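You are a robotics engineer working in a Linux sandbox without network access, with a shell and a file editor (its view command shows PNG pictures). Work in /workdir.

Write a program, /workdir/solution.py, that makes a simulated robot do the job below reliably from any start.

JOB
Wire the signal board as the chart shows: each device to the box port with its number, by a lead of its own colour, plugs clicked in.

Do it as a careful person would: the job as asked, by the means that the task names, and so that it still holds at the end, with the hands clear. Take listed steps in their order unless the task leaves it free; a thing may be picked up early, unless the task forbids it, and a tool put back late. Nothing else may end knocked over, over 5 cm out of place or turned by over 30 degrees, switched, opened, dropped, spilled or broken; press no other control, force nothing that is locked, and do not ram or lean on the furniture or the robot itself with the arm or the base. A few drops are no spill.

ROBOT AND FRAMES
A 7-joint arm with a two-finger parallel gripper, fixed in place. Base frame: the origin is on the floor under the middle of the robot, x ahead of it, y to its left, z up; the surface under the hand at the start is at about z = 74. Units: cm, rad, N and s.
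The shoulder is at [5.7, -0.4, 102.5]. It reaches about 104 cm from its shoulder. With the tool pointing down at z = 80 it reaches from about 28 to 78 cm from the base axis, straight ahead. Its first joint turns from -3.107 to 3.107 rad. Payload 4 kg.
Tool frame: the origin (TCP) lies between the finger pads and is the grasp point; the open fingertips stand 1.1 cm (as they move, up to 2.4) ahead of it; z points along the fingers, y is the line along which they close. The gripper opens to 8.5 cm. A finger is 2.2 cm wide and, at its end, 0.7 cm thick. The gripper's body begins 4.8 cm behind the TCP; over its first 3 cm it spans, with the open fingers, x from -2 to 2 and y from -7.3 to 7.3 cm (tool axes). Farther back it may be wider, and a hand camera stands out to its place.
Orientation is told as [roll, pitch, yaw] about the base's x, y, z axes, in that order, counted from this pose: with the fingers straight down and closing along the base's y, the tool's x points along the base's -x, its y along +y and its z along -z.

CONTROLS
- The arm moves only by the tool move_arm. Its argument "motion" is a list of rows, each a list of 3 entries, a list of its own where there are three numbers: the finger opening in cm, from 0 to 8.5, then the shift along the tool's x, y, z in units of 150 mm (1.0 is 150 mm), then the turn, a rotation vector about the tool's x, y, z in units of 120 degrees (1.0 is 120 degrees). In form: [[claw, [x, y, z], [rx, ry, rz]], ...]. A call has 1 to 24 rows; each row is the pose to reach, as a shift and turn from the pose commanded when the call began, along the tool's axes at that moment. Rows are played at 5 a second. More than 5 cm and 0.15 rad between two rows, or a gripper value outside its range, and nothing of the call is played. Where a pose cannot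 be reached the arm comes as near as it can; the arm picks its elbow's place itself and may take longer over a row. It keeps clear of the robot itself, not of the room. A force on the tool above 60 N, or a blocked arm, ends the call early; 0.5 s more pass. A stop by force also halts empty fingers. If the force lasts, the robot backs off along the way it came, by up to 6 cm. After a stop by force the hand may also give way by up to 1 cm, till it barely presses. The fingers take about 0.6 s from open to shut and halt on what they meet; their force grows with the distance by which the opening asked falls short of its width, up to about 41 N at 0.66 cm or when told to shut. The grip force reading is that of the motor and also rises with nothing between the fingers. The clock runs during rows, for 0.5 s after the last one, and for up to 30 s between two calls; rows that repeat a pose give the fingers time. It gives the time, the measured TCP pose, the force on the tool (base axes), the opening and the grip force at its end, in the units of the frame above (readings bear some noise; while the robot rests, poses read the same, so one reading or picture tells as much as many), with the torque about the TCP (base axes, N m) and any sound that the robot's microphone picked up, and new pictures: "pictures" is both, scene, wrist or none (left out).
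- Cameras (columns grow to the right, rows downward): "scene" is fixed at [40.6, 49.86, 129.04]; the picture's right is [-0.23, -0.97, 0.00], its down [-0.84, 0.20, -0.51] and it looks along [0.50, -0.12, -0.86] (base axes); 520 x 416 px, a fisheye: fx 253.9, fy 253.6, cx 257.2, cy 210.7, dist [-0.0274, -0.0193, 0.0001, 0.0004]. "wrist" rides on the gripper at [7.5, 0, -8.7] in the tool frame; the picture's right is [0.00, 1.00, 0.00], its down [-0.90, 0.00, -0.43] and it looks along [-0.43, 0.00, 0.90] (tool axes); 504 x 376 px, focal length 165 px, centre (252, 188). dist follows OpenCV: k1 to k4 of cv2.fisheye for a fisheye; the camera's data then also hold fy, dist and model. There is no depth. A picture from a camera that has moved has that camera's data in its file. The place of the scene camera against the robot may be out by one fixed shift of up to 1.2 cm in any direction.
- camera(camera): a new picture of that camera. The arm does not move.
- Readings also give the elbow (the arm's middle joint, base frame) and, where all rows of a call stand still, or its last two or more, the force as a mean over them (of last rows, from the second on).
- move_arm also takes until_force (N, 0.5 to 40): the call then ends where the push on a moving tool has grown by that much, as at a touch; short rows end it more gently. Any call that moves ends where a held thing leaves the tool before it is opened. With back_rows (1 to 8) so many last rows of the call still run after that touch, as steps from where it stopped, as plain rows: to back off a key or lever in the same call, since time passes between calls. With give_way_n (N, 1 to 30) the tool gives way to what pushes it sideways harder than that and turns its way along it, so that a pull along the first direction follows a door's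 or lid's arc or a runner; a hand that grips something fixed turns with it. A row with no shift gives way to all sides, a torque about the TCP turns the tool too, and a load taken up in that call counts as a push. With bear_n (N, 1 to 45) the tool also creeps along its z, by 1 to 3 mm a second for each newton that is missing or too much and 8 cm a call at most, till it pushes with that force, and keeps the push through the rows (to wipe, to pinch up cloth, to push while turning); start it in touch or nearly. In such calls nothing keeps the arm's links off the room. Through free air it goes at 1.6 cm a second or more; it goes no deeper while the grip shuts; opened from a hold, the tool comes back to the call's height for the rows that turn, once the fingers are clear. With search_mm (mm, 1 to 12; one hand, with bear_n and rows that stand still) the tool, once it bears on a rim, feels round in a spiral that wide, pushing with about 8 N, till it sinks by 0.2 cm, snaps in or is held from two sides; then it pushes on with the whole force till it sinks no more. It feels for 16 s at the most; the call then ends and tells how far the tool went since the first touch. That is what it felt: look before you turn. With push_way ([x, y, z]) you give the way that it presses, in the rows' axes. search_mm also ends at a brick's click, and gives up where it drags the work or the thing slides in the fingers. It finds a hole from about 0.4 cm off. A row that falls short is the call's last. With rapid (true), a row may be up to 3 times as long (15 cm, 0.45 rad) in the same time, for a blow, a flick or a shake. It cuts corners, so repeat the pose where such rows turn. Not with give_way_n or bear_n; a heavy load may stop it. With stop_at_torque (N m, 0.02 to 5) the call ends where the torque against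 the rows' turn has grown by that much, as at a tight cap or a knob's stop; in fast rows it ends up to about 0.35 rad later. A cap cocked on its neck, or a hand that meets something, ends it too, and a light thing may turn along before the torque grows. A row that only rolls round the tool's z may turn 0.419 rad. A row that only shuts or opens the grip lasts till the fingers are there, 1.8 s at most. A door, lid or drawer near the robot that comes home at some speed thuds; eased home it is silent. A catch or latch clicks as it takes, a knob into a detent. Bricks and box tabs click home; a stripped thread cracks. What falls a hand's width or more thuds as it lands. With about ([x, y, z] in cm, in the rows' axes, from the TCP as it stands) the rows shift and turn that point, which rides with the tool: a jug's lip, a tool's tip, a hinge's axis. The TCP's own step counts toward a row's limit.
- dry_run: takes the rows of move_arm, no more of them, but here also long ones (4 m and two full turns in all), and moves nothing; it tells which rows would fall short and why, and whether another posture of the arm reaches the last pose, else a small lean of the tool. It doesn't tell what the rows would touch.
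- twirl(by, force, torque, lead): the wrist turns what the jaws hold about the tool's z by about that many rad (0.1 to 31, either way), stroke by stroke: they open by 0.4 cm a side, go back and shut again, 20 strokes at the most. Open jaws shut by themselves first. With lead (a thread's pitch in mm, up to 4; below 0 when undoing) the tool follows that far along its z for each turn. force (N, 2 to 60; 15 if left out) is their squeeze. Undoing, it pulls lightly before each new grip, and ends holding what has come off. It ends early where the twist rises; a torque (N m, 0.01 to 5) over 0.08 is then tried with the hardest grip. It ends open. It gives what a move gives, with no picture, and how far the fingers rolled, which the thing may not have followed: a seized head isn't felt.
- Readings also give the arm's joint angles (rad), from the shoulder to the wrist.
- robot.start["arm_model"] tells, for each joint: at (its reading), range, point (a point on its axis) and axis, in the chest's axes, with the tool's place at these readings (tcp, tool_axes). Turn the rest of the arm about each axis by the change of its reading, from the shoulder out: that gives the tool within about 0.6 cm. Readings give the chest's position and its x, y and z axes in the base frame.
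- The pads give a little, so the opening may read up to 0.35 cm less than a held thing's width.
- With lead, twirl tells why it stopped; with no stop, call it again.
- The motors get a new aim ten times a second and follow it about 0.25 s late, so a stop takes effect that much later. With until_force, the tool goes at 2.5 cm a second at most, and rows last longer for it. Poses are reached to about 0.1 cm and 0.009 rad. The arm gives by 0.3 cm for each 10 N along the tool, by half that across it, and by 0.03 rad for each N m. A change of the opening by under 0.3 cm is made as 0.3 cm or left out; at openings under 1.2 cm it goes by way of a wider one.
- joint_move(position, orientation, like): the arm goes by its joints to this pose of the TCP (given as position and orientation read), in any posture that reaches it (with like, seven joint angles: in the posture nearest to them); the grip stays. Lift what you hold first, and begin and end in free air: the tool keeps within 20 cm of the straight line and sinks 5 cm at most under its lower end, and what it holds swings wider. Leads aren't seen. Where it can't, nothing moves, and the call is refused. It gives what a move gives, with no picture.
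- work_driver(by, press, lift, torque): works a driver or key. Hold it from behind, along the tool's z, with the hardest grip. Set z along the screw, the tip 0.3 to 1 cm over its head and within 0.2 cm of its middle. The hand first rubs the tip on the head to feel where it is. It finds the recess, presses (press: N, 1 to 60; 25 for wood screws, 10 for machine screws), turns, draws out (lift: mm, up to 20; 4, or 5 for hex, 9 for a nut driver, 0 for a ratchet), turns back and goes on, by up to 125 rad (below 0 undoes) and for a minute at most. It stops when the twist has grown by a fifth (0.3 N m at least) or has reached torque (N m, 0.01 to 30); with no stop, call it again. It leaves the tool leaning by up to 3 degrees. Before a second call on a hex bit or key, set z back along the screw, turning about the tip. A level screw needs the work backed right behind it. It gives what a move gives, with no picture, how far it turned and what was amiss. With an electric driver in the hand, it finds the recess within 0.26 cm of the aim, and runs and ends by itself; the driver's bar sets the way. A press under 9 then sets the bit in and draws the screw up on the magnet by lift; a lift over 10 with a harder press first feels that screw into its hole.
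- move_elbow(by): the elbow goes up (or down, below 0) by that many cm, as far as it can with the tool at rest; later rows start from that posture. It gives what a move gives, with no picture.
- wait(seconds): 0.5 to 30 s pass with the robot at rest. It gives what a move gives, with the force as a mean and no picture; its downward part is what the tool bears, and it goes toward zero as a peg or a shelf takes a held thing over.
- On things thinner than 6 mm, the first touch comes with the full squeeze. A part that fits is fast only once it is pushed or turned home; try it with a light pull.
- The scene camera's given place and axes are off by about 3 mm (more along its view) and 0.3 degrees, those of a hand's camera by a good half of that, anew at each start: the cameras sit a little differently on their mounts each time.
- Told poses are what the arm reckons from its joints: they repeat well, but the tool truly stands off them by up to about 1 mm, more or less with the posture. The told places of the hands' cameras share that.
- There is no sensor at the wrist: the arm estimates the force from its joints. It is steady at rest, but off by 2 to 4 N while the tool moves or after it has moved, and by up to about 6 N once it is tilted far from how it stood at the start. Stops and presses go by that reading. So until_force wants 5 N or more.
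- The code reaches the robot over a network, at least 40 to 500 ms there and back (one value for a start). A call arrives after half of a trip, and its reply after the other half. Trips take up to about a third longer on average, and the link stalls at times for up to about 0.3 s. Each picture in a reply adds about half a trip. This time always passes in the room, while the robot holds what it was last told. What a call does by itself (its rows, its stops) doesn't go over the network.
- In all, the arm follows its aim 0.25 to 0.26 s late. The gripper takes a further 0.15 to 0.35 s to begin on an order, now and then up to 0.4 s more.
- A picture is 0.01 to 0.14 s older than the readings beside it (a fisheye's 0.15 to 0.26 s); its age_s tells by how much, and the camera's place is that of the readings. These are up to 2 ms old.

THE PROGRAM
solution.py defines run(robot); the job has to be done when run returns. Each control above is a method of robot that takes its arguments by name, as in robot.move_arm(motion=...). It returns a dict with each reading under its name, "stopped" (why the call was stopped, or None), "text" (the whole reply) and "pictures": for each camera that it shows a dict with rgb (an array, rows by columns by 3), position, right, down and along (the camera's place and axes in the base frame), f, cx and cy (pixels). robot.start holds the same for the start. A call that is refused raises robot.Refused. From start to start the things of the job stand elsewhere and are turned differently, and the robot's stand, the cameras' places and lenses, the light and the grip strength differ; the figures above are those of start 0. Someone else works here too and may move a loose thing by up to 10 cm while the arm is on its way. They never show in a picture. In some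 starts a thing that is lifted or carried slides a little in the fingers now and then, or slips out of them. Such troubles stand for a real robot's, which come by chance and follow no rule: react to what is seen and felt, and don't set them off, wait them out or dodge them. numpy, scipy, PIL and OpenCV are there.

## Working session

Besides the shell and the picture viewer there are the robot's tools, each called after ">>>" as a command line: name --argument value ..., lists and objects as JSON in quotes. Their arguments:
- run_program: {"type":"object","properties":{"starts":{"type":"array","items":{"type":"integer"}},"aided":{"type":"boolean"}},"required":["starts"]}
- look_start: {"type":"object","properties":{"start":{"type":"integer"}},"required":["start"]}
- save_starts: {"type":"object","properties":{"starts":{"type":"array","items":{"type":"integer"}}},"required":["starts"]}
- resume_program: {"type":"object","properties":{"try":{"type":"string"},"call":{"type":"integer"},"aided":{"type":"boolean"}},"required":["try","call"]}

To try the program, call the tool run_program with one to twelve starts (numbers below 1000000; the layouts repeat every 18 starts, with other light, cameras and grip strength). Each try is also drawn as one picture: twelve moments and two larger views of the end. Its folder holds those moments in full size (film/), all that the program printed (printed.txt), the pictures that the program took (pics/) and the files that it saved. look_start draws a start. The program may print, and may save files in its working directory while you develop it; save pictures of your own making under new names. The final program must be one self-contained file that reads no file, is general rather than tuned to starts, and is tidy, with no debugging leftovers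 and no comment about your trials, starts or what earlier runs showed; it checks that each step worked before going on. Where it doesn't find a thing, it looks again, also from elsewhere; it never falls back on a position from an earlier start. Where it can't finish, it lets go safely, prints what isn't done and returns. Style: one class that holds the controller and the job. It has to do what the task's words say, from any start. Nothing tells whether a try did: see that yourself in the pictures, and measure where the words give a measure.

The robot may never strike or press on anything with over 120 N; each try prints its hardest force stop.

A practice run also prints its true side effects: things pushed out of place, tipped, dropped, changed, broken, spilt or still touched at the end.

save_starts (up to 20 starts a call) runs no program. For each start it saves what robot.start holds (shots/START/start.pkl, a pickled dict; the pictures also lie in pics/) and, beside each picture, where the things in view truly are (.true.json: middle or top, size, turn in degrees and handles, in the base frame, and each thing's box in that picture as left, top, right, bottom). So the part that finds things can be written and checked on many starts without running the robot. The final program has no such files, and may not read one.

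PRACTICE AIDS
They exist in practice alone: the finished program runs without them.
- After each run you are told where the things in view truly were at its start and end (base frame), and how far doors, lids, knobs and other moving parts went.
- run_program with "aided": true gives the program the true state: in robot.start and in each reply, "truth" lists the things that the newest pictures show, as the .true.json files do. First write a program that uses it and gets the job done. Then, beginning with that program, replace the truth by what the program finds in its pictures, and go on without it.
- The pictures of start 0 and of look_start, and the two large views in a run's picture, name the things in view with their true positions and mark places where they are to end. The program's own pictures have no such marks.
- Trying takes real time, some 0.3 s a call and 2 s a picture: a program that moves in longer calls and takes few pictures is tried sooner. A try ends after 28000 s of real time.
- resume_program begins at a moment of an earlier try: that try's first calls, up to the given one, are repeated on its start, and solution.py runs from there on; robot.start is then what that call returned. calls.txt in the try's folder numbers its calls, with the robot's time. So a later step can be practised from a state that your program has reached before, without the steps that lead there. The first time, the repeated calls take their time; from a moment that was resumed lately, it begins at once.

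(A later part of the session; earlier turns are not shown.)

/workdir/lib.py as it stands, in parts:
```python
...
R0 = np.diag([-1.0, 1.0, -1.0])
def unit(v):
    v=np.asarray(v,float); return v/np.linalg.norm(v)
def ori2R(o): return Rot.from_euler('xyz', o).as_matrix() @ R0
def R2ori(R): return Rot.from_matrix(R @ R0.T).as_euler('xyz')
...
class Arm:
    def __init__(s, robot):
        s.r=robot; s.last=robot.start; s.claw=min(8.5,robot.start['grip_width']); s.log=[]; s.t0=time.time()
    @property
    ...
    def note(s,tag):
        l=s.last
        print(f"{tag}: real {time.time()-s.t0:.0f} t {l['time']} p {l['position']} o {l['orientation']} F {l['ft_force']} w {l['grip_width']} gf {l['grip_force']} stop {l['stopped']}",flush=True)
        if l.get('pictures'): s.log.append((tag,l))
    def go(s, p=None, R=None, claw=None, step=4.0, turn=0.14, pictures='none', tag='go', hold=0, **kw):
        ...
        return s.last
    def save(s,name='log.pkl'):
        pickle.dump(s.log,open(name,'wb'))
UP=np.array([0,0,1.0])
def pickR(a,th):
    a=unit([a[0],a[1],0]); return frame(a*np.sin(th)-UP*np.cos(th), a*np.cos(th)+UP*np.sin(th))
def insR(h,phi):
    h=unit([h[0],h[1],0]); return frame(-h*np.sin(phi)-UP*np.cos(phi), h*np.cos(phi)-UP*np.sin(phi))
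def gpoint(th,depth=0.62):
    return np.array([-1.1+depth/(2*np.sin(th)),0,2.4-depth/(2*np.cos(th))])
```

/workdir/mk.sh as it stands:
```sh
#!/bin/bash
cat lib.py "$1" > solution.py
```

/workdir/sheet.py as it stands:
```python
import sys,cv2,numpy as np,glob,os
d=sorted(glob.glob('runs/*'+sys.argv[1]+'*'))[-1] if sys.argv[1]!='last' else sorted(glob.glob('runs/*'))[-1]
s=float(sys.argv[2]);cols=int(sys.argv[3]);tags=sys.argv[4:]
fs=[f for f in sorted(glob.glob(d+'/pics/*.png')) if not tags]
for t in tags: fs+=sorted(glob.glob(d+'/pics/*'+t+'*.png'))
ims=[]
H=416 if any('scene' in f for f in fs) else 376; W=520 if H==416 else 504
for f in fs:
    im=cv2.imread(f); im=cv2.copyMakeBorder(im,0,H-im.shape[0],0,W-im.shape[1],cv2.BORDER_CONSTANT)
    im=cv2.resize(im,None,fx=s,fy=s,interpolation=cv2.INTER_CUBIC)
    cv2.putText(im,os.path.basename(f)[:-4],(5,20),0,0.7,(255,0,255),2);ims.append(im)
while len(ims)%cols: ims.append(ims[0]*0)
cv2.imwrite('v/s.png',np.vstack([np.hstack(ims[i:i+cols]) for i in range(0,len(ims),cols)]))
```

View /workdir/v/s.png

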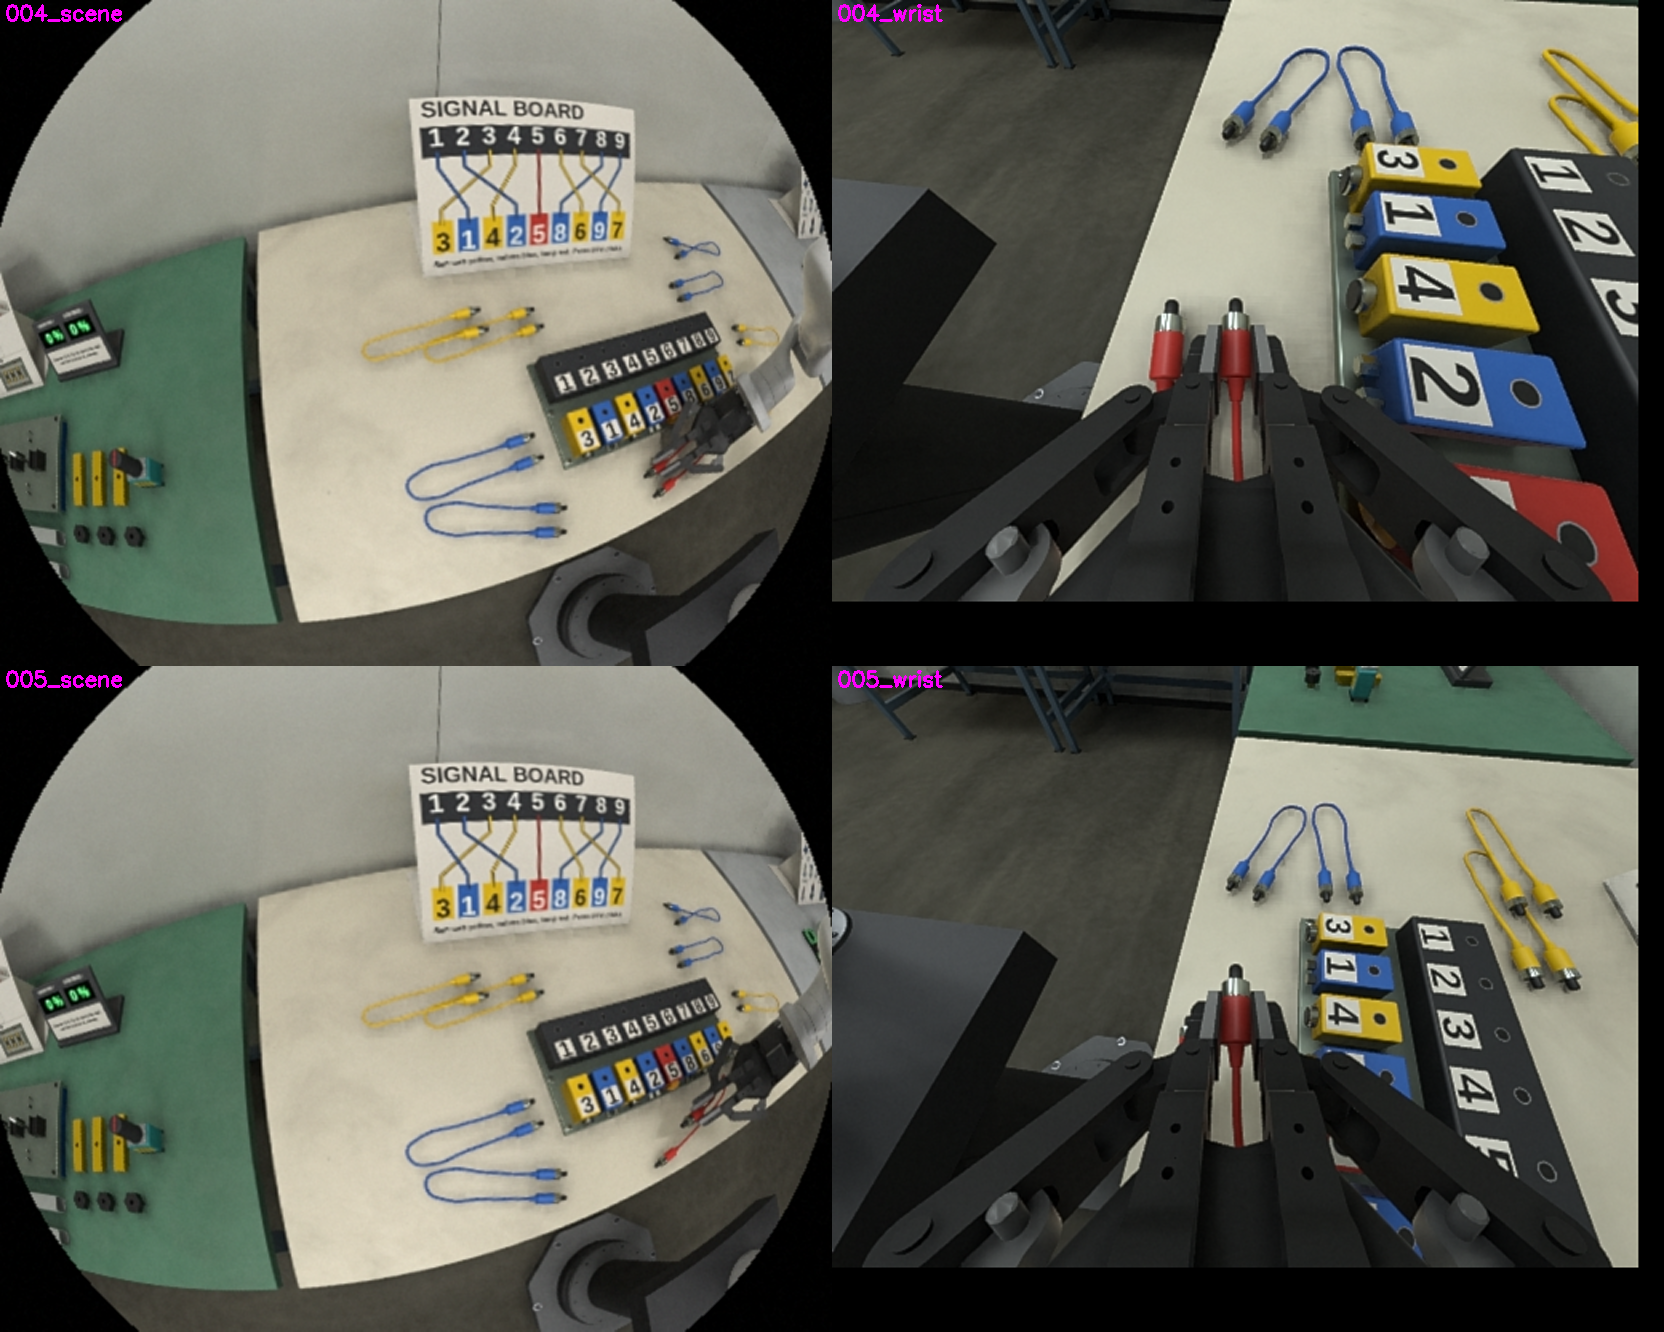

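```bash
cd /workdir; cat >> lib.py <<'E'
def skew(v): return np.array([[0,-v[2],v[1]],[v[2],0,-v[0]],[-v[1],v[0],0]])
def rotvec(R):
    v=np.array([R[2,1]-R[1,2],R[0,2]-R[2,0],R[1,0]-R[0,1]])/2; s=np.linalg.norm(v); c=(np.trace(R)-1)/2
    if s<1e-6 and c<0: return Rot.from_matrix(R).as_rotvec()
    return v*(np.arctan2(s,c)/s if s>1e-9 else 1)
class Kin:
    def __init__(s,start):
        m=start['arm_model']; C=np.array(start['chest axes']).T; o=np.array(start['chest position'])
        s.q0=np.array(m['at']); s.lo,s.hi=np.array(m['range']).T
        s.pt=np.array(m['point'])@C.T+o; s.ax=np.array([unit(a) for a in m['axis']])@C.T
        s.tcp=C@m['tcp']+o; s.R=C@np.array(m['tool_axes']).T
        s.K=[skew(a) for a in s.ax]; s.K2=[k@k for k in s.K]
    def fk(s,q):
        R=np.eye(3);t=np.zeros(3);P=np.zeros((7,3));A=np.zeros((7,3))
        for i,d in enumerate(q-s.q0):
            P[i]=R@s.pt[i]+t;A[i]=R@s.ax[i]
            R=R@(np.eye(3)+np.sin(d)*s.K[i]+(1-np.cos(d))*s.K2[i]); t=P[i]-R@s.pt[i]
        return R@s.tcp+t,R@s.R,P,A
    def ik(s,p,R,q,n=60,margin=0.1,rest=None):
        q=np.array(q,float)
        for it in range(n):
            p1,R1,P,A=s.fk(q)
            e=np.r_[(p-p1)/30,rotvec(R@R1.T)]
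            err=np.linalg.norm(e)
            if err<1e-3 and rest is None: return q,err
            J=np.vstack([np.cross(A,p1-P).T/30,A.T])
            e=e*min(1,0.4/max(err,1e-9))
            w=np.ones(7)
            for _ in range(3):
                Jw=J*w; Ji=(Jw.T@np.linalg.inv(Jw@J.T+1e-3*np.eye(6)))
                dq=Ji@e
                if rest is not None and it<n-6: dq+=w*((np.eye(7)-Ji@J)@rest(q))
                bad=((q+dq>s.hi-margin)|(q+dq<s.lo+margin))&(w>0)
                if not bad.any(): break
                w[bad]=0
            q=np.clip(q+dq,s.lo+margin,s.hi-margin)
        return q,err
E
python3 - <<'E'
from lib import *
np.set_printoptions(precision=2,suppress=True,linewidth=200)
st=pickle.load(open('shots/0/start.pkl','rb'));k=Kin(st)
for t,l in pickle.load(open('runs/002_start0/log.pkl','rb')):
    p,R,P,A=k.fk(np.array(l['joint angles']));print(t,l['joint angles'],p-l['position'],rotvec(R@ori2R(l['orientation']).T),l['elbow'])
print(k.fk(np.zeros(7)))
def solve(p,R):
    best=None
    az=np.arctan2(p[1],p[0]-6)
    for q7 in (-2,0,2):
        q,e=k.ik(p,R,[az,0.6,0,1.4,0,1.1,q7],n=40)
        if e<2e-3 and (best is None or abs(q[2])<abs(best[2])): best=q
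    return best
for th in (0,30,40,50,60):
  for d in (-90,90):
    print('theta',th,'dir',d)
    for x in (36,44,52,60,68,76):
        s=''
        for y in range(-45,50,5):
            R=pickR([np.cos(np.radians(d)),np.sin(np.radians(d))],np.radians(th))
            q=solve(np.array([x,y,74.8])-R@[-.6,0,1.9],R)
            s+='.' if q is None else str(min(9,int(abs(q[2])*5)))
        print('  ',x,s)
E
```

```text
v1 [0.368, 0.504, 0.428, 1.438, -0.209, 1.246, -3.067] [ 0.05 -0.1   0.06] [ 0. -0. -0.] [25.4, 6.89, 139.2]
v2 [0.227, 0.977, 0.436, 0.827, -0.323, 1.833, -3.04] [-0.01 -0.02  0.06] [ 0. -0.  0.] [40.31, 7.29, 125.8]
v3 [0.501, 0.941, 0.588, 1.166, -0.48, 1.471, -3.065] [ 0.01 -0.01 -0.04] [0. 0. 0.] [36.3, 15.91, 127.01]
v4 [0.258, 0.932, 0.688, 1.244, -0.463, 1.436, -2.717] [ 0.05 -0.02  0.04] [-0. -0.  0.] [39.1, 8.0, 127.2]
v5 [0.681, 0.517, 0.744, 2.094, -0.524, 0.724, -2.738] [-0.    0.03 -0.02] [-0. -0.  0.] [22.88, 12.79, 138.8]
v6 [0.714, 0.745, 0.644, 1.932, -0.604, 0.883, -2.848] [ 0.09 -0.02  0.03] [ 0. -0.  0.] [28.2, 18.4, 133.1]
v7 [0.995, 0.028, 1.049, 2.204, -0.166, 0.328, -2.951] [ 0.01 -0.03  0.02] [ 0. -0.  0.] [7.7, 1.02, 144.5]
(array([  6.02,   0.12, 206.96]), array([[-1., -0.,  0.],
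       [ 0., -1.,  0.],
       [ 0.,  0.,  1.]]), array([[  6.01,  -0.01,  89.65],
       [  6.01,  -0.55, 102.49],
       [  6.01,  -1.19, 123.53],
       [  6.01,  -0.55, 144.57],
       [  6.01,   0.08, 165.41],
       [  6.01,   0.1 , 176.01],
       [  6.02,   0.12, 192.75]]), array([[ 0.,  0.,  1.],
       [ 0.,  1.,  0.],
       [-0.,  0., -1.],
       [ 0.,  1.,  0.],
       [-0.,  0., -1.],
       [ 0.,  1.,  0.],
       [-0., -0., -1.]]))
theta 0 dir -90
   36 0000000000000000000
   44 0000000000000000000
   52 0011100000000000000
   60 1111000000000000000
   68 ..000000000000000..
   76 .....000000000.....
theta 0 dir 90
   36 0000000000000000000
   44 0000000000000010000
   52 0000000000000011000
   60 0000000000000011100
   68 ..000000000000111..
   76 .....000000000.....
theta 30 dir -90
   36 2222332211111111111
   44 1111111111110011111
   52 001111111100000011.
   60 0000000000000000...
   68 00000000000000.....
   76 ..000000000........
theta 30 dir 90
   36 1111111111122332222
   44 0000000111111111111
   52 .000000001111111100
   60 ...0000000000000000
   68 .....00000000000000
   76 ........000000000..
theta 40 dir -90
   36 000001211111111111.
   44 222222111111111111.
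   52 11111111111111111..
   60 111111111111111....
   68 0011011111111......
   76 .000000011.........
theta 40 dir 90
   36 .111111111122310000
   44 .111111111112222222
   52 ..11111111111111111
   60 ....000111111111111
   68 ......0000000100000
   76 .........000000000.
theta 50 dir -90
   36 22342433111111111..
   44 10000021111111111..
   52 0111221111111111...
   60 00111111111111.....
   68 111111101111.......
   76 111111111..........
theta 50 dir 90
   36 ..11111111132112222
   44 ..11111111112200011
   52 ...1111111111211100
   60 .....11111111111110
   68 .......111101111111
   76 ..........111111110
theta 60 dir -90
   36 3333333221111111...
   44 2233221111111111...
   52 111002111111111....
   60 0000111111111......
   68 11111011111........
   76 11111111...........
theta 60 dir 90
   36 ...1111111123444311
   44 ...1111111112100022
   52 ....111111111200111
   60 ......1111111000000
   68 ........11111101111
   76 ...........11111111
```

```bash
cd /workdir; python3 - <<'E'
import re
s=open('lib.py').read()
s=s.replace("s.log=[]; s.t0=time.time()","s.log=[]; s.t0=time.time(); s.k=Kin(robot.first if hasattr(robot,'first') else robot.start) if 'arm_model' in robot.start else None")
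s=s.replace("""stop {l['stopped']}",flush=True)""","""q {l.get('joint angles')} stop {l['stopped']}",flush=True)
        for ln in l['text'].split('\\n'):
            if ln.split(':')[0] not in ('time','position','orientation','ft_force','wrist_torque','grip_width','grip_force','joint angles','elbow','chest position','chest axes',"joints allow a turn about the tool's z of"): print('    >>',ln)""")
s=s.replace("""    def save(s""","""    def solve(s,p,R):
        best=None; az=np.arctan2(p[1],p[0]-6)
        for q7 in (-2,0,2):
            q,e=s.k.ik(p,R,[az,0.6,0,1.4,0,1.1,q7],n=40,margin=0.15)
            if e<2e-3 and (best is None or abs(q[2])<abs(best[2])): best=q
        return best
    def jump(s,p,R,tag='jump'):
        q=s.solve(p,R); print('want',q.round(2))
        s.last=s.r.joint_move(position=[float(v) for v in p],orientation=R2ori(R).tolist(),like=q.tolist()); s.note(tag)
    def save(s""")
open('lib.py','w').write(s)
E
cat > e2.py <<'E'
def run(robot):
    a=Arm(robot)
    th=np.radians(52)
    tip=np.array([40.08,15.05,74.8]); ax=unit([-0.13,0.99,0])
    g=tip-ax*3.25
    R=pickR(ax,th); G=gpoint(th)
    a.jump(g-R@G+UP*18,R)
    a.go(g-R@G+UP*5,R,pictures='both',tag='pre',hold=2,claw=3)
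    a.go(g-R@G,R,pictures='both',tag='at',step=1.5,hold=2)
    a.go(claw=0,hold=4,pictures='both',tag='shut')
    a.go(a.p+UP*10,pictures='both',tag='lift',hold=2)
    tipT=G+3.25*np.array([np.cos(th),0,np.sin(th)])
    S=np.array([60.27,6.93,77.85])
    Ri=insR([0,1,0],np.pi/2-th)
    a.go(S+UP*8-Ri@tipT,Ri,pictures='both',tag='over',hold=2)
    a.go(S+UP*0.7-Ri@tipT,Ri,pictures='both',tag='near',hold=2,step=2)
    a.go(S-UP*2.5-Ri@tipT,Ri,pictures='both',tag='push',step=0.2,until_force=28)
    a.go(claw=2.8,hold=4,pictures='both',tag='open')
    a.go(a.p-Ri[:,2]*8,pictures='both',tag='back',hold=2)
    a.go([58,5,97],Rot.from_euler('z',-1.57).as_matrix()@R0,pictures='both',tag='look',hold=2)
    a.save()
E
./mk.sh e2.py
```

```text
(no output)
```

>>> run_program --starts '[0]'

```text
start 0: the program crashed; ended at 0 s after 0 calls; force stops 0; side effects: none; picture: runs/004_start0/film.png
truly, at the start (base frame, cm): yellow lead middle [69.1, 34.3, 74.3]; yellow plug middle [68.3, 24.2, 74.8], turned 111.0 degrees; yellow plug middle [71.7, 24.6, 74.8], turned 153.0 degrees; blue lead middle [43.0, 41.1, 74.3]; blue plug middle [38.2, 32.3, 74.8], turned 28.0 degrees; blue plug middle [41.4, 31.2, 74.8], turned 133.0 degrees; yellow lead middle [71.3, 43.4, 74.5]; yellow plug middle [70.0, 33.3, 74.8], turned -7.0 degrees; yellow plug middle [73.7, 33.5, 74.8], turned 5.0 degrees; blue lead middle [49.6, 42.2, 74.3]; blue plug middle [48.5, 32.2, 74.8], turned 50.0 degrees; blue plug middle [51.8, 32.4, 74.8], turned 155.0 degrees; red lead middle [40.3, 2.4, 74.3]; red plug middle [37.0, 12.0, 74.8], turned -144.0 degrees; red plug middle [40.4, 12.5, 74.8], turned -17.0 degrees; blue lead middle [70.0, -22.1, 74.3]
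truly, at the end (base frame, cm): yellow lead middle [69.1, 34.3, 74.3]; yellow plug middle [68.3, 24.2, 74.8], turned 111.0 degrees; yellow plug middle [71.7, 24.6, 74.8], turned 153.0 degrees; blue lead middle [43.0, 41.1, 74.3]; blue plug middle [38.2, 32.3, 74.8], turned 28.0 degrees; blue plug middle [41.4, 31.2, 74.8], turned 133.0 degrees; yellow lead middle [71.3, 43.4, 74.5]; yellow plug middle [70.0, 33.3, 74.8], turned -7.0 degrees; yellow plug middle [73.7, 33.5, 74.8], turned 5.0 degrees; blue lead middle [49.6, 42.2, 74.3]; blue plug middle [48.5, 32.2, 74.8], turned 50.0 degrees; blue plug middle [51.8, 32.4, 74.8], turned 155.0 degrees; red lead middle [40.3, 2.4, 74.3]; red plug middle [37.0, 12.0, 74.8], turned -144.0 degrees; red plug middle [40.4, 12.5, 74.8], turned -17.0 degrees; blue lead middle [70.0, -22.1, 74.3]
Traceback (most recent call last):
  File "solution.py", line 94, in run
    a=Arm(robot)
  File "solution.py", line 12, in __init__
    s.r=robot; s.last=robot.start; s.claw=min(8.5,robot.start['grip_width']); s.log=[]; s.t0=time.time(); s.k=Kin(robot.first if hasattr(robot,'first') else robot.start) if 'arm_model' in robot.start else None
                                                                                                              ~~~^^^^^^^^^^^^^^^^^^^^^^^^^^^^^^^^^^^^^^^^^^^^^^^^^^^^^^^^
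  File "solution.py", line 63, in __init__
    m=start['arm_model']; C=np.array(start['chest axes']).T; o=np.array(start['chest position'])
      ~~~~~^^^^^^^^^^^^^
TypeError: 'function' object is not subscriptable
```

```bash
cd /workdir; python3 sheet.py last 1.0 4 006_ 007_ 008_ 009_ 010_ 011_
```

```text
Traceback (most recent call last):
  File "/workdir/sheet.py", line 13, in <module>
    cv2.imwrite('v/s.png',np.vstack([np.hstack(ims[i:i+cols]) for i in range(0,len(ims),cols)]))
                          ~~~~~~~~~^^^^^^^^^^^^^^^^^^^^^^^^^^^^^^^^^^^^^^^^^^^^^^^^^^^^^^^^^^^^
ValueError: need at least one array to concatenate
```

View /workdir/v/s.png

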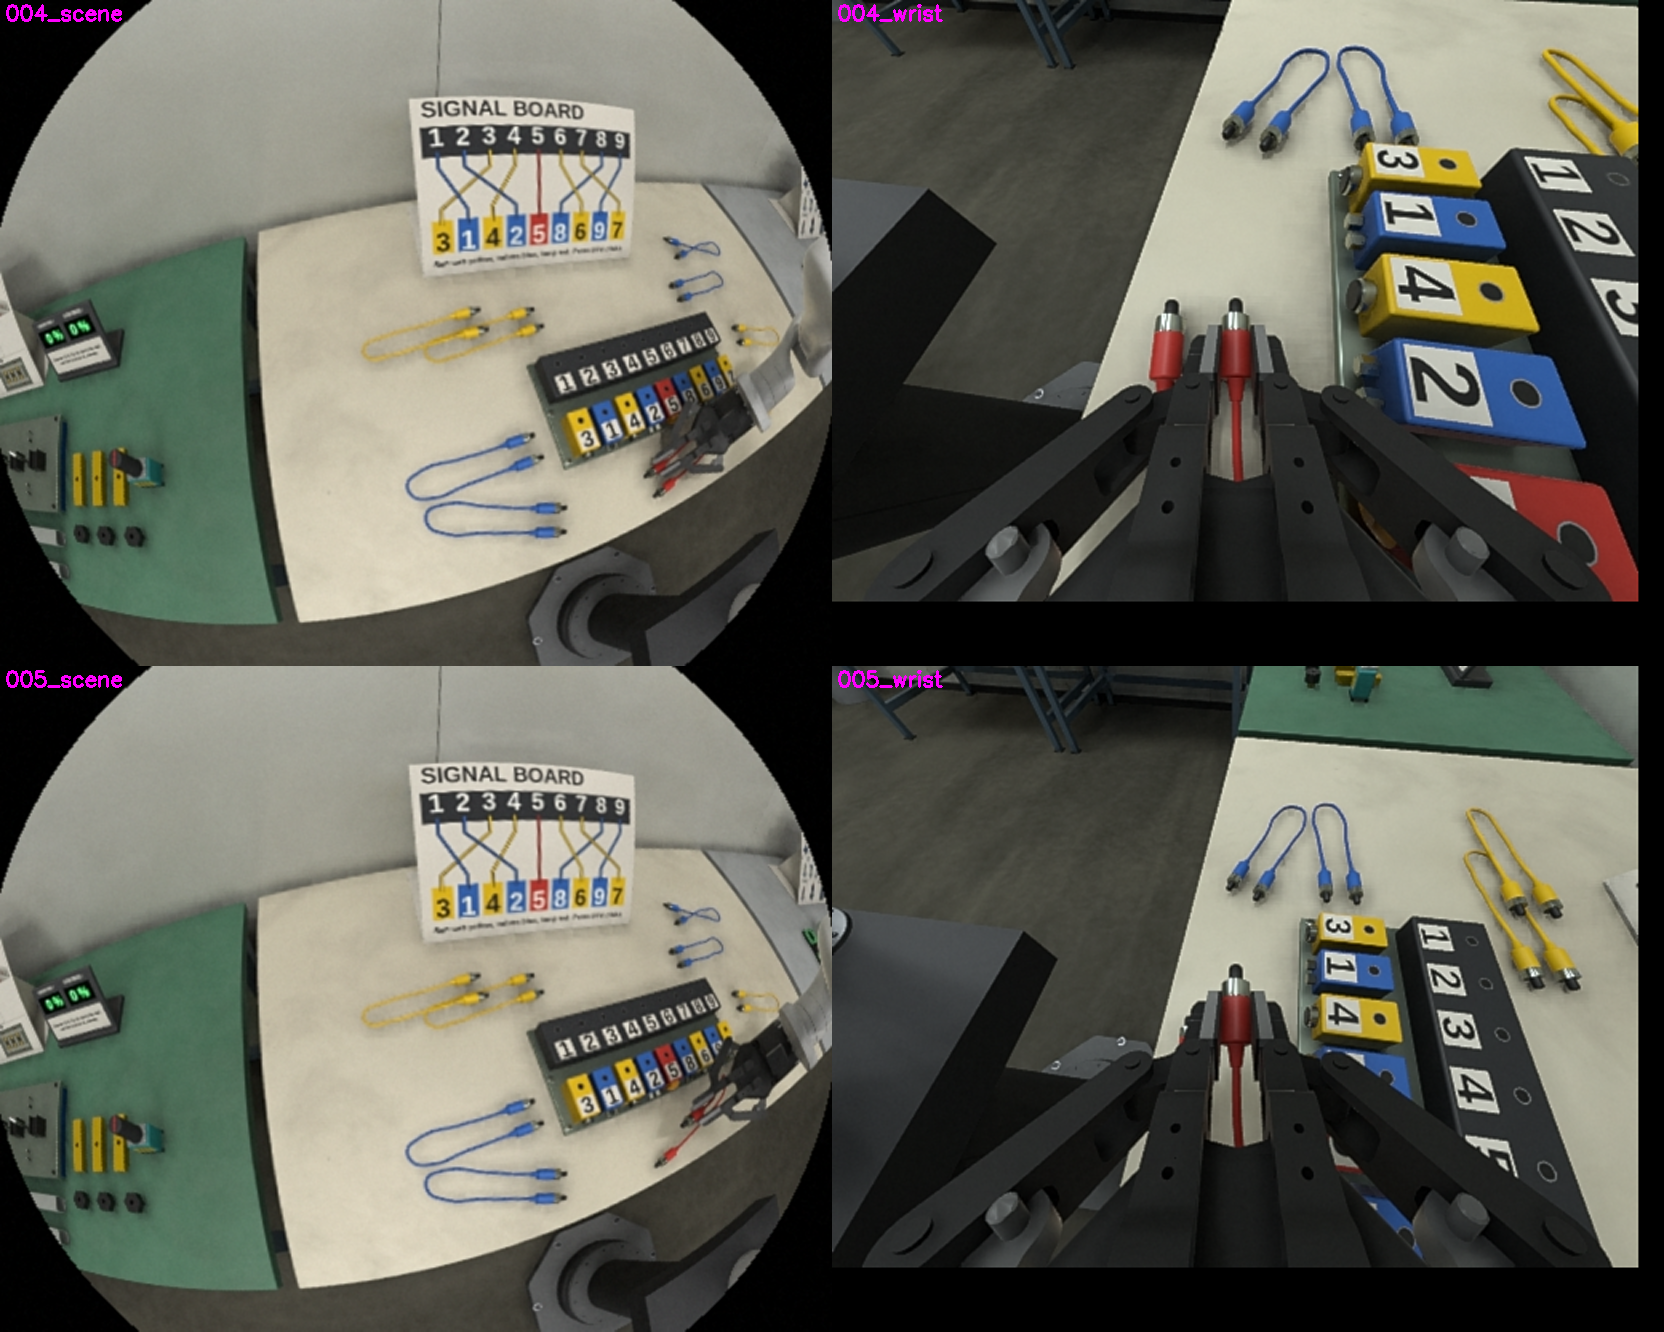

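```bash
cd /workdir; sed -i "s/robot.first if hasattr(robot,'first') else robot.start/robot.start/" lib.py; ./mk.sh e2.py
```

```text
(no output)
```

>>> run_program --starts '[0]' --aided true

```text
start 0: the program ran to its end; ended at 38 s after 11 calls; force stops 0; side effects: none; picture: runs/005_start0/film.png
truly, at the start (base frame, cm): yellow lead middle [69.1, 34.3, 74.3]; yellow plug middle [68.3, 24.2, 74.8], turned 111.0 degrees; yellow plug middle [71.7, 24.6, 74.8], turned 153.0 degrees; blue lead middle [43.0, 41.1, 74.3]; blue plug middle [38.2, 32.3, 74.8], turned 28.0 degrees; blue plug middle [41.4, 31.2, 74.8], turned 133.0 degrees; yellow lead middle [71.3, 43.4, 74.5]; yellow plug middle [70.0, 33.3, 74.8], turned -7.0 degrees; yellow plug middle [73.7, 33.5, 74.8], turned 5.0 degrees; blue lead middle [49.6, 42.2, 74.3]; blue plug middle [48.5, 32.2, 74.8], turned 50.0 degrees; blue plug middle [51.8, 32.4, 74.8], turned 155.0 degrees; red lead middle [40.3, 2.4, 74.3]; red plug middle [37.0, 12.0, 74.8], turned -144.0 degrees; red plug middle [40.4, 12.5, 74.8], turned -17.0 degrees; blue lead middle [70.0, -22.1, 74.3]
truly, at the end (base frame, cm): yellow lead middle [69.1, 34.3, 74.3]; yellow plug middle [68.3, 24.2, 74.8], turned 111.0 degrees; yellow plug middle [71.7, 24.6, 74.8], turned 153.0 degrees; blue lead middle [43.0, 41.1, 74.3]; blue plug middle [38.2, 32.3, 74.8], turned 28.0 degrees; blue plug middle [41.4, 31.2, 74.8], turned 133.0 degrees; yellow lead middle [71.3, 43.4, 74.5]; yellow plug middle [70.0, 33.3, 74.8], turned -7.0 degrees; yellow plug middle [73.7, 33.5, 74.8], turned 5.0 degrees; blue lead middle [49.6, 42.2, 74.3]; blue plug middle [48.5, 32.2, 74.8], turned 50.0 degrees; blue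 plug middle [51.8, 32.4, 74.8], turned 155.0 degrees; red lead middle [53.9, 1.4, 83.4]; red plug middle [44.4, 7.0, 75.8], turned 170.0 degrees; red plug middle [60.3, 6.9, 79.6], turned 92.0 degrees; blue lead middle [70.0, -22.1, 74.3]
 -0.18  1.97 -0.76  1.22  2.49]
jump: real 4 t 14.7 p [40.67, 10.77, 94.53] o [0.0, 0.909, -1.44] F [1.0, -0.2, 3.0] w 8.53 gf 0.0 q [-0.504, 0.548, -0.223, 1.963, -0.749, 1.211, 2.473] stop None
pre: real 7 t 16.5 p [40.56, 10.82, 81.46] o [0.0, 0.909, -1.44] F [0.0, -0.7, 3.2] w 3.05 gf 0.0 q [-0.499, 0.855, -0.22, 2.014, -0.813, 0.941, 2.733] stop None
    >> mean force: [0.71, -0.32, 2.82]
at: real 9 t 18.4 p [40.65, 10.74, 76.6] o [0.0, 0.909, -1.44] F [1.4, -0.3, 2.6] w 3.05 gf 0.2 q [-0.496, 0.983, -0.213, 1.993, -0.845, 0.867, 2.824] stop None
    >> mean force: [1.12, -0.34, 2.75]
shut: real 12 t 20.7 p [40.65, 10.74, 76.6] o [0.0, 0.909, -1.44] F [1.4, -0.3, 2.6] w 1.55 gf 41.0 q [-0.496, 0.983, -0.213, 1.993, -0.845, 0.866, 2.822] stop None
    >> mean force: [1.43, -0.28, 2.67]
lift: real 14 t 22.4 p [40.66, 10.75, 86.59] o [0.002, 0.906, -1.44] F [0.6, -0.8, 1.8] w 1.55 gf 40.8 q [-0.487, 0.724, -0.202, 2.012, -0.792, 1.042, 2.639] stop None
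    >> mean force: [0.28, -0.54, 2.26]
over: real 20 t 26.0 p [60.29, 8.73, 90.15] o [-0.002, -0.667, -1.573] F [0.2, 1.5, 1.1] w 1.55 gf 40.6 q [0.682, 0.927, 0.456, 1.147, 0.265, 1.379, 1.134] stop None
    >> mean force: [-0.24, 1.24, 1.14]
near: real 23 t 27.9 p [60.29, 8.63, 82.85] o [-0.002, -0.66, -1.566] F [-0.2, 0.1, -0.1] w 1.55 gf 40.3 q [0.682, 1.021, 0.452, 1.208, 0.237, 1.239, 1.084] stop None
    >> mean force: [0.06, 0.49, 0.19]
push: real 27 t 32.1 p [60.26, 8.73, 81.1] o [0.01, -0.668, -1.574] F [0.6, 0.8, 0.5] w 1.55 gf 41.0 q [0.688, 1.047, 0.447, 1.218, 0.244, 1.206, 1.051] stop stopped in row 16: the force on the tool changed by as much as was asked; the commanded pose now lies on the row's line, as far along as the tool got
    >> heard: snap
    >> stopped in row 16: the force on the tool changed by as much as was asked; the commanded pose now lies on the row's line, as far along as the tool got
open: real 29 t 34.2 p [60.28, 8.61, 81.15] o [0.0, -0.667, -1.567] F [-0.3, 0.0, 0.8] w 2.8 gf 0.0 q [0.681, 1.049, 0.443, 1.21, 0.243, 1.215, 1.061] stop None
    >> mean force: [-0.1, 0.58, 0.77]
back: real 30 t 35.8 p [60.3, 13.52, 87.45] o [0.0, -0.667, -1.567] F [0.9, 1.2, 0.7] w 2.8 gf 0.0 q [0.723, 1.009, 0.431, 1.052, 0.241, 1.428, 1.075] stop None
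    >> mean force: [0.4, 0.72, 0.95]
look: real 32 t 37.9 p [57.98, 4.98, 96.98] o [0.005, 0.005, -1.569] F [-1.4, 1.7, 3.0] w 2.8 gf 0.1 q [0.225, 0.56, 0.229, 1.347, -0.133, 1.243, 1.585] stop None
    >> mean force: [-1.04, 1.1, 2.19]
```

```bash
cd /workdir; python3 sheet.py last 1.0 4 006_ 007_ 008_ 009_ 010_ 011_
```

```text
(no output)
```

View /workdir/v/s.png

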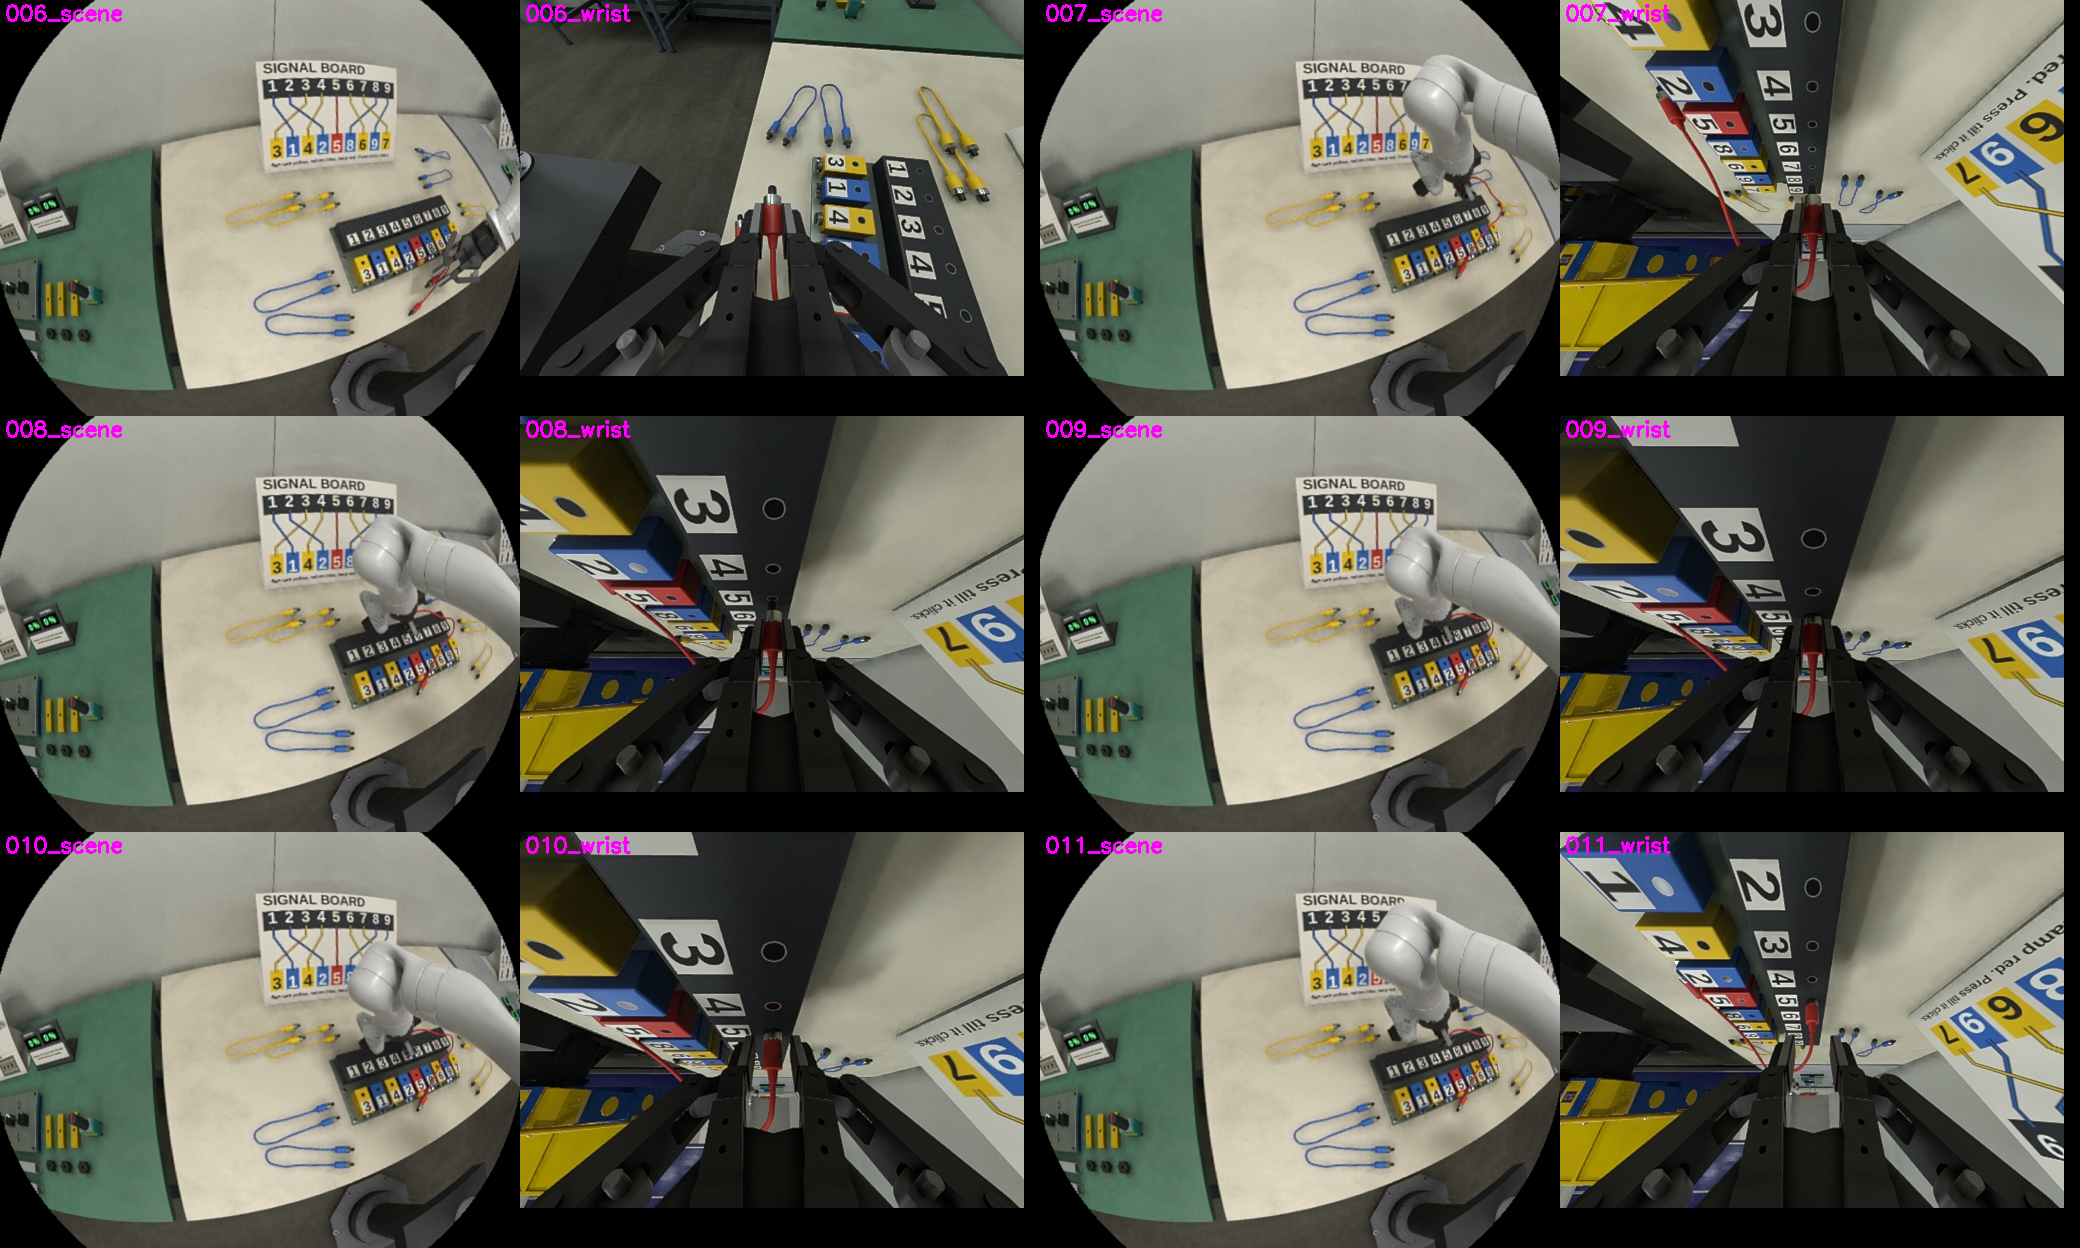

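```bash
cd /workdir; python3 sheet.py last 1.9 2 012_
```

```text
(no output)
```

View /workdir/v/s.png

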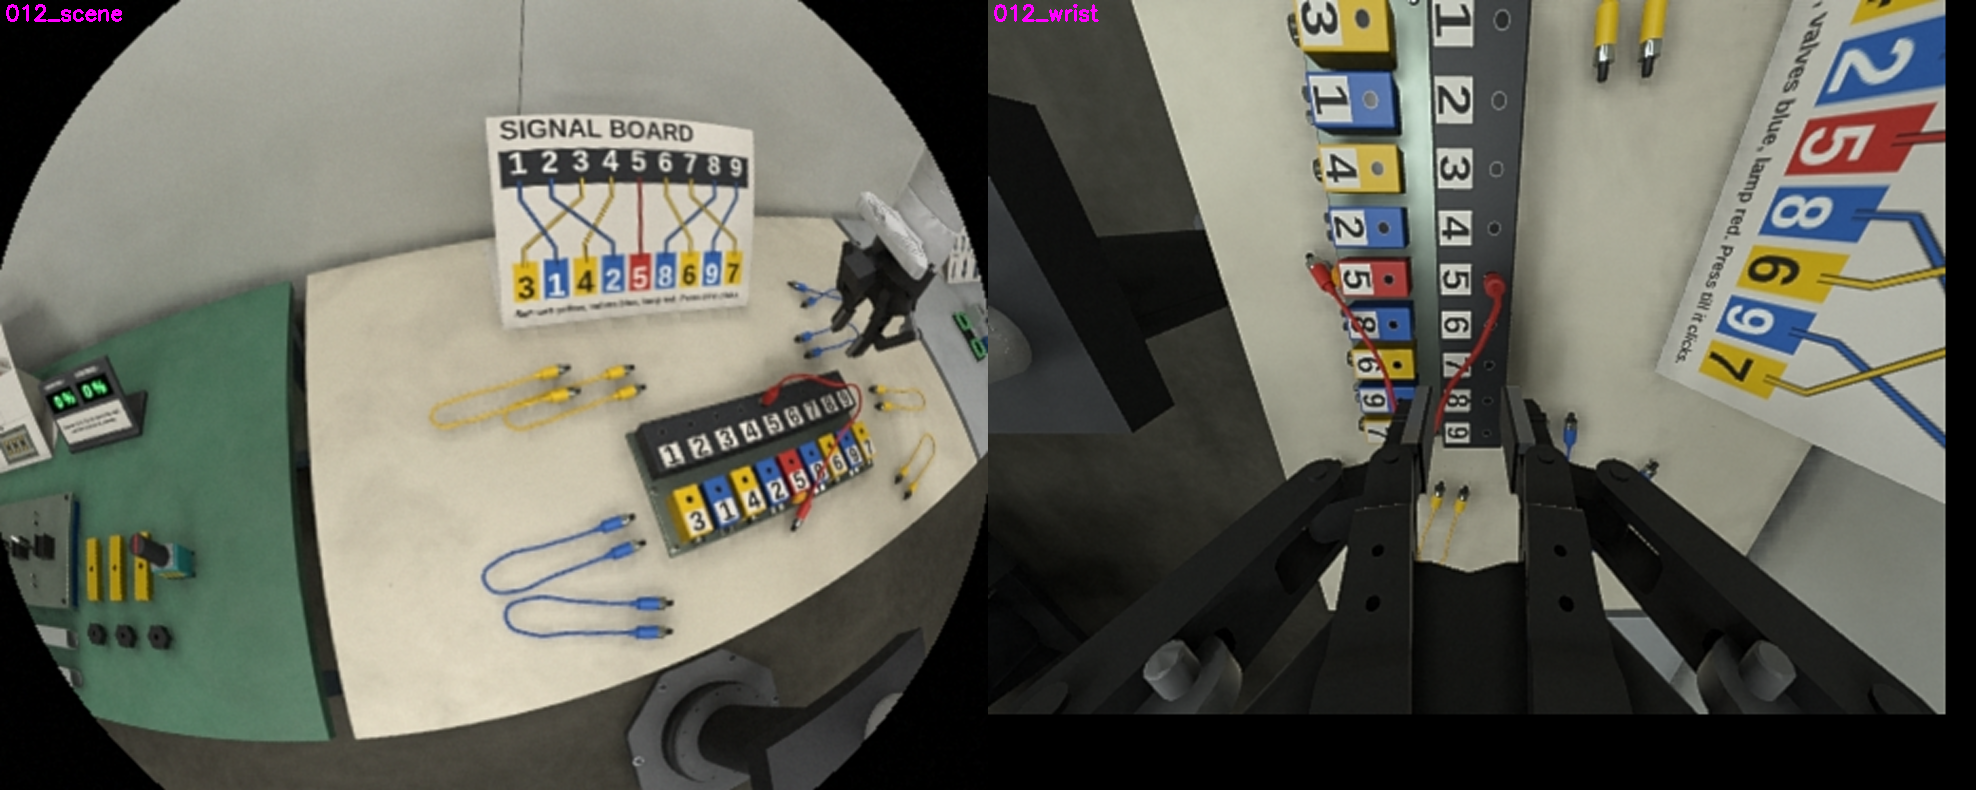

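```bash
cd /workdir; cat runs/005_start0/calls.txt; cat > e3.py <<'E'
def run(robot):
    a=Arm(robot); a.claw=0
    note=a.note; a.note=lambda t:None
    th=np.radians(52); G=gpoint(th)
    tipT=G+3.25*np.array([np.cos(th),0,np.sin(th)])
    S=np.array([60.27,6.93,77.85])
    Ri=insR([0,1,0],np.pi/2-th)
    def trial(dx,dy,ang=0,F=6):
        R=Rot.from_euler('y',np.radians(ang)).as_matrix()@Ri
        T=S+[dx,dy,0]
        for _ in range(2): a.go(T+UP*0.5-R@tipT,R,hold=2,step=1)
        t0=a.p+a.R@tipT-S
        a.go(T-UP*0.55-R@tipT,R,step=0.1,until_force=F)
        l=a.last
        print(dx,dy,ang,'from',t0.round(2),'tip',(a.p+a.R@tipT-S).round(2),l['ft_force'],'stop' if l['stopped'] else '-',l.get('heard'),flush=True)
        a.go(T+UP*0.8-R@tipT,R,step=0.3,pictures='wrist')
    for d in (0,0.8,0.5,0.4,0.3,0.2,0.1,-0.1,-0.2,-0.3,-0.4,-0.5): trial(d,0)
    for d in (0.4,0.3,0.2,0.1,-0.1,-0.2,-0.3,-0.4): trial(0,d)
    for an in (5,10,15,20,30): trial(0,0,an)
E
./mk.sh e3.py
```

```text
1 14.7 s joint_move
2 16.5 s move_arm
3 18.4 s move_arm
4 20.7 s move_arm
5 22.4 s move_arm
6 26.0 s move_arm
7 27.9 s move_arm
8 32.1 s move_arm
9 34.2 s move_arm
10 35.8 s move_arm
11 37.9 s move_arm
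```

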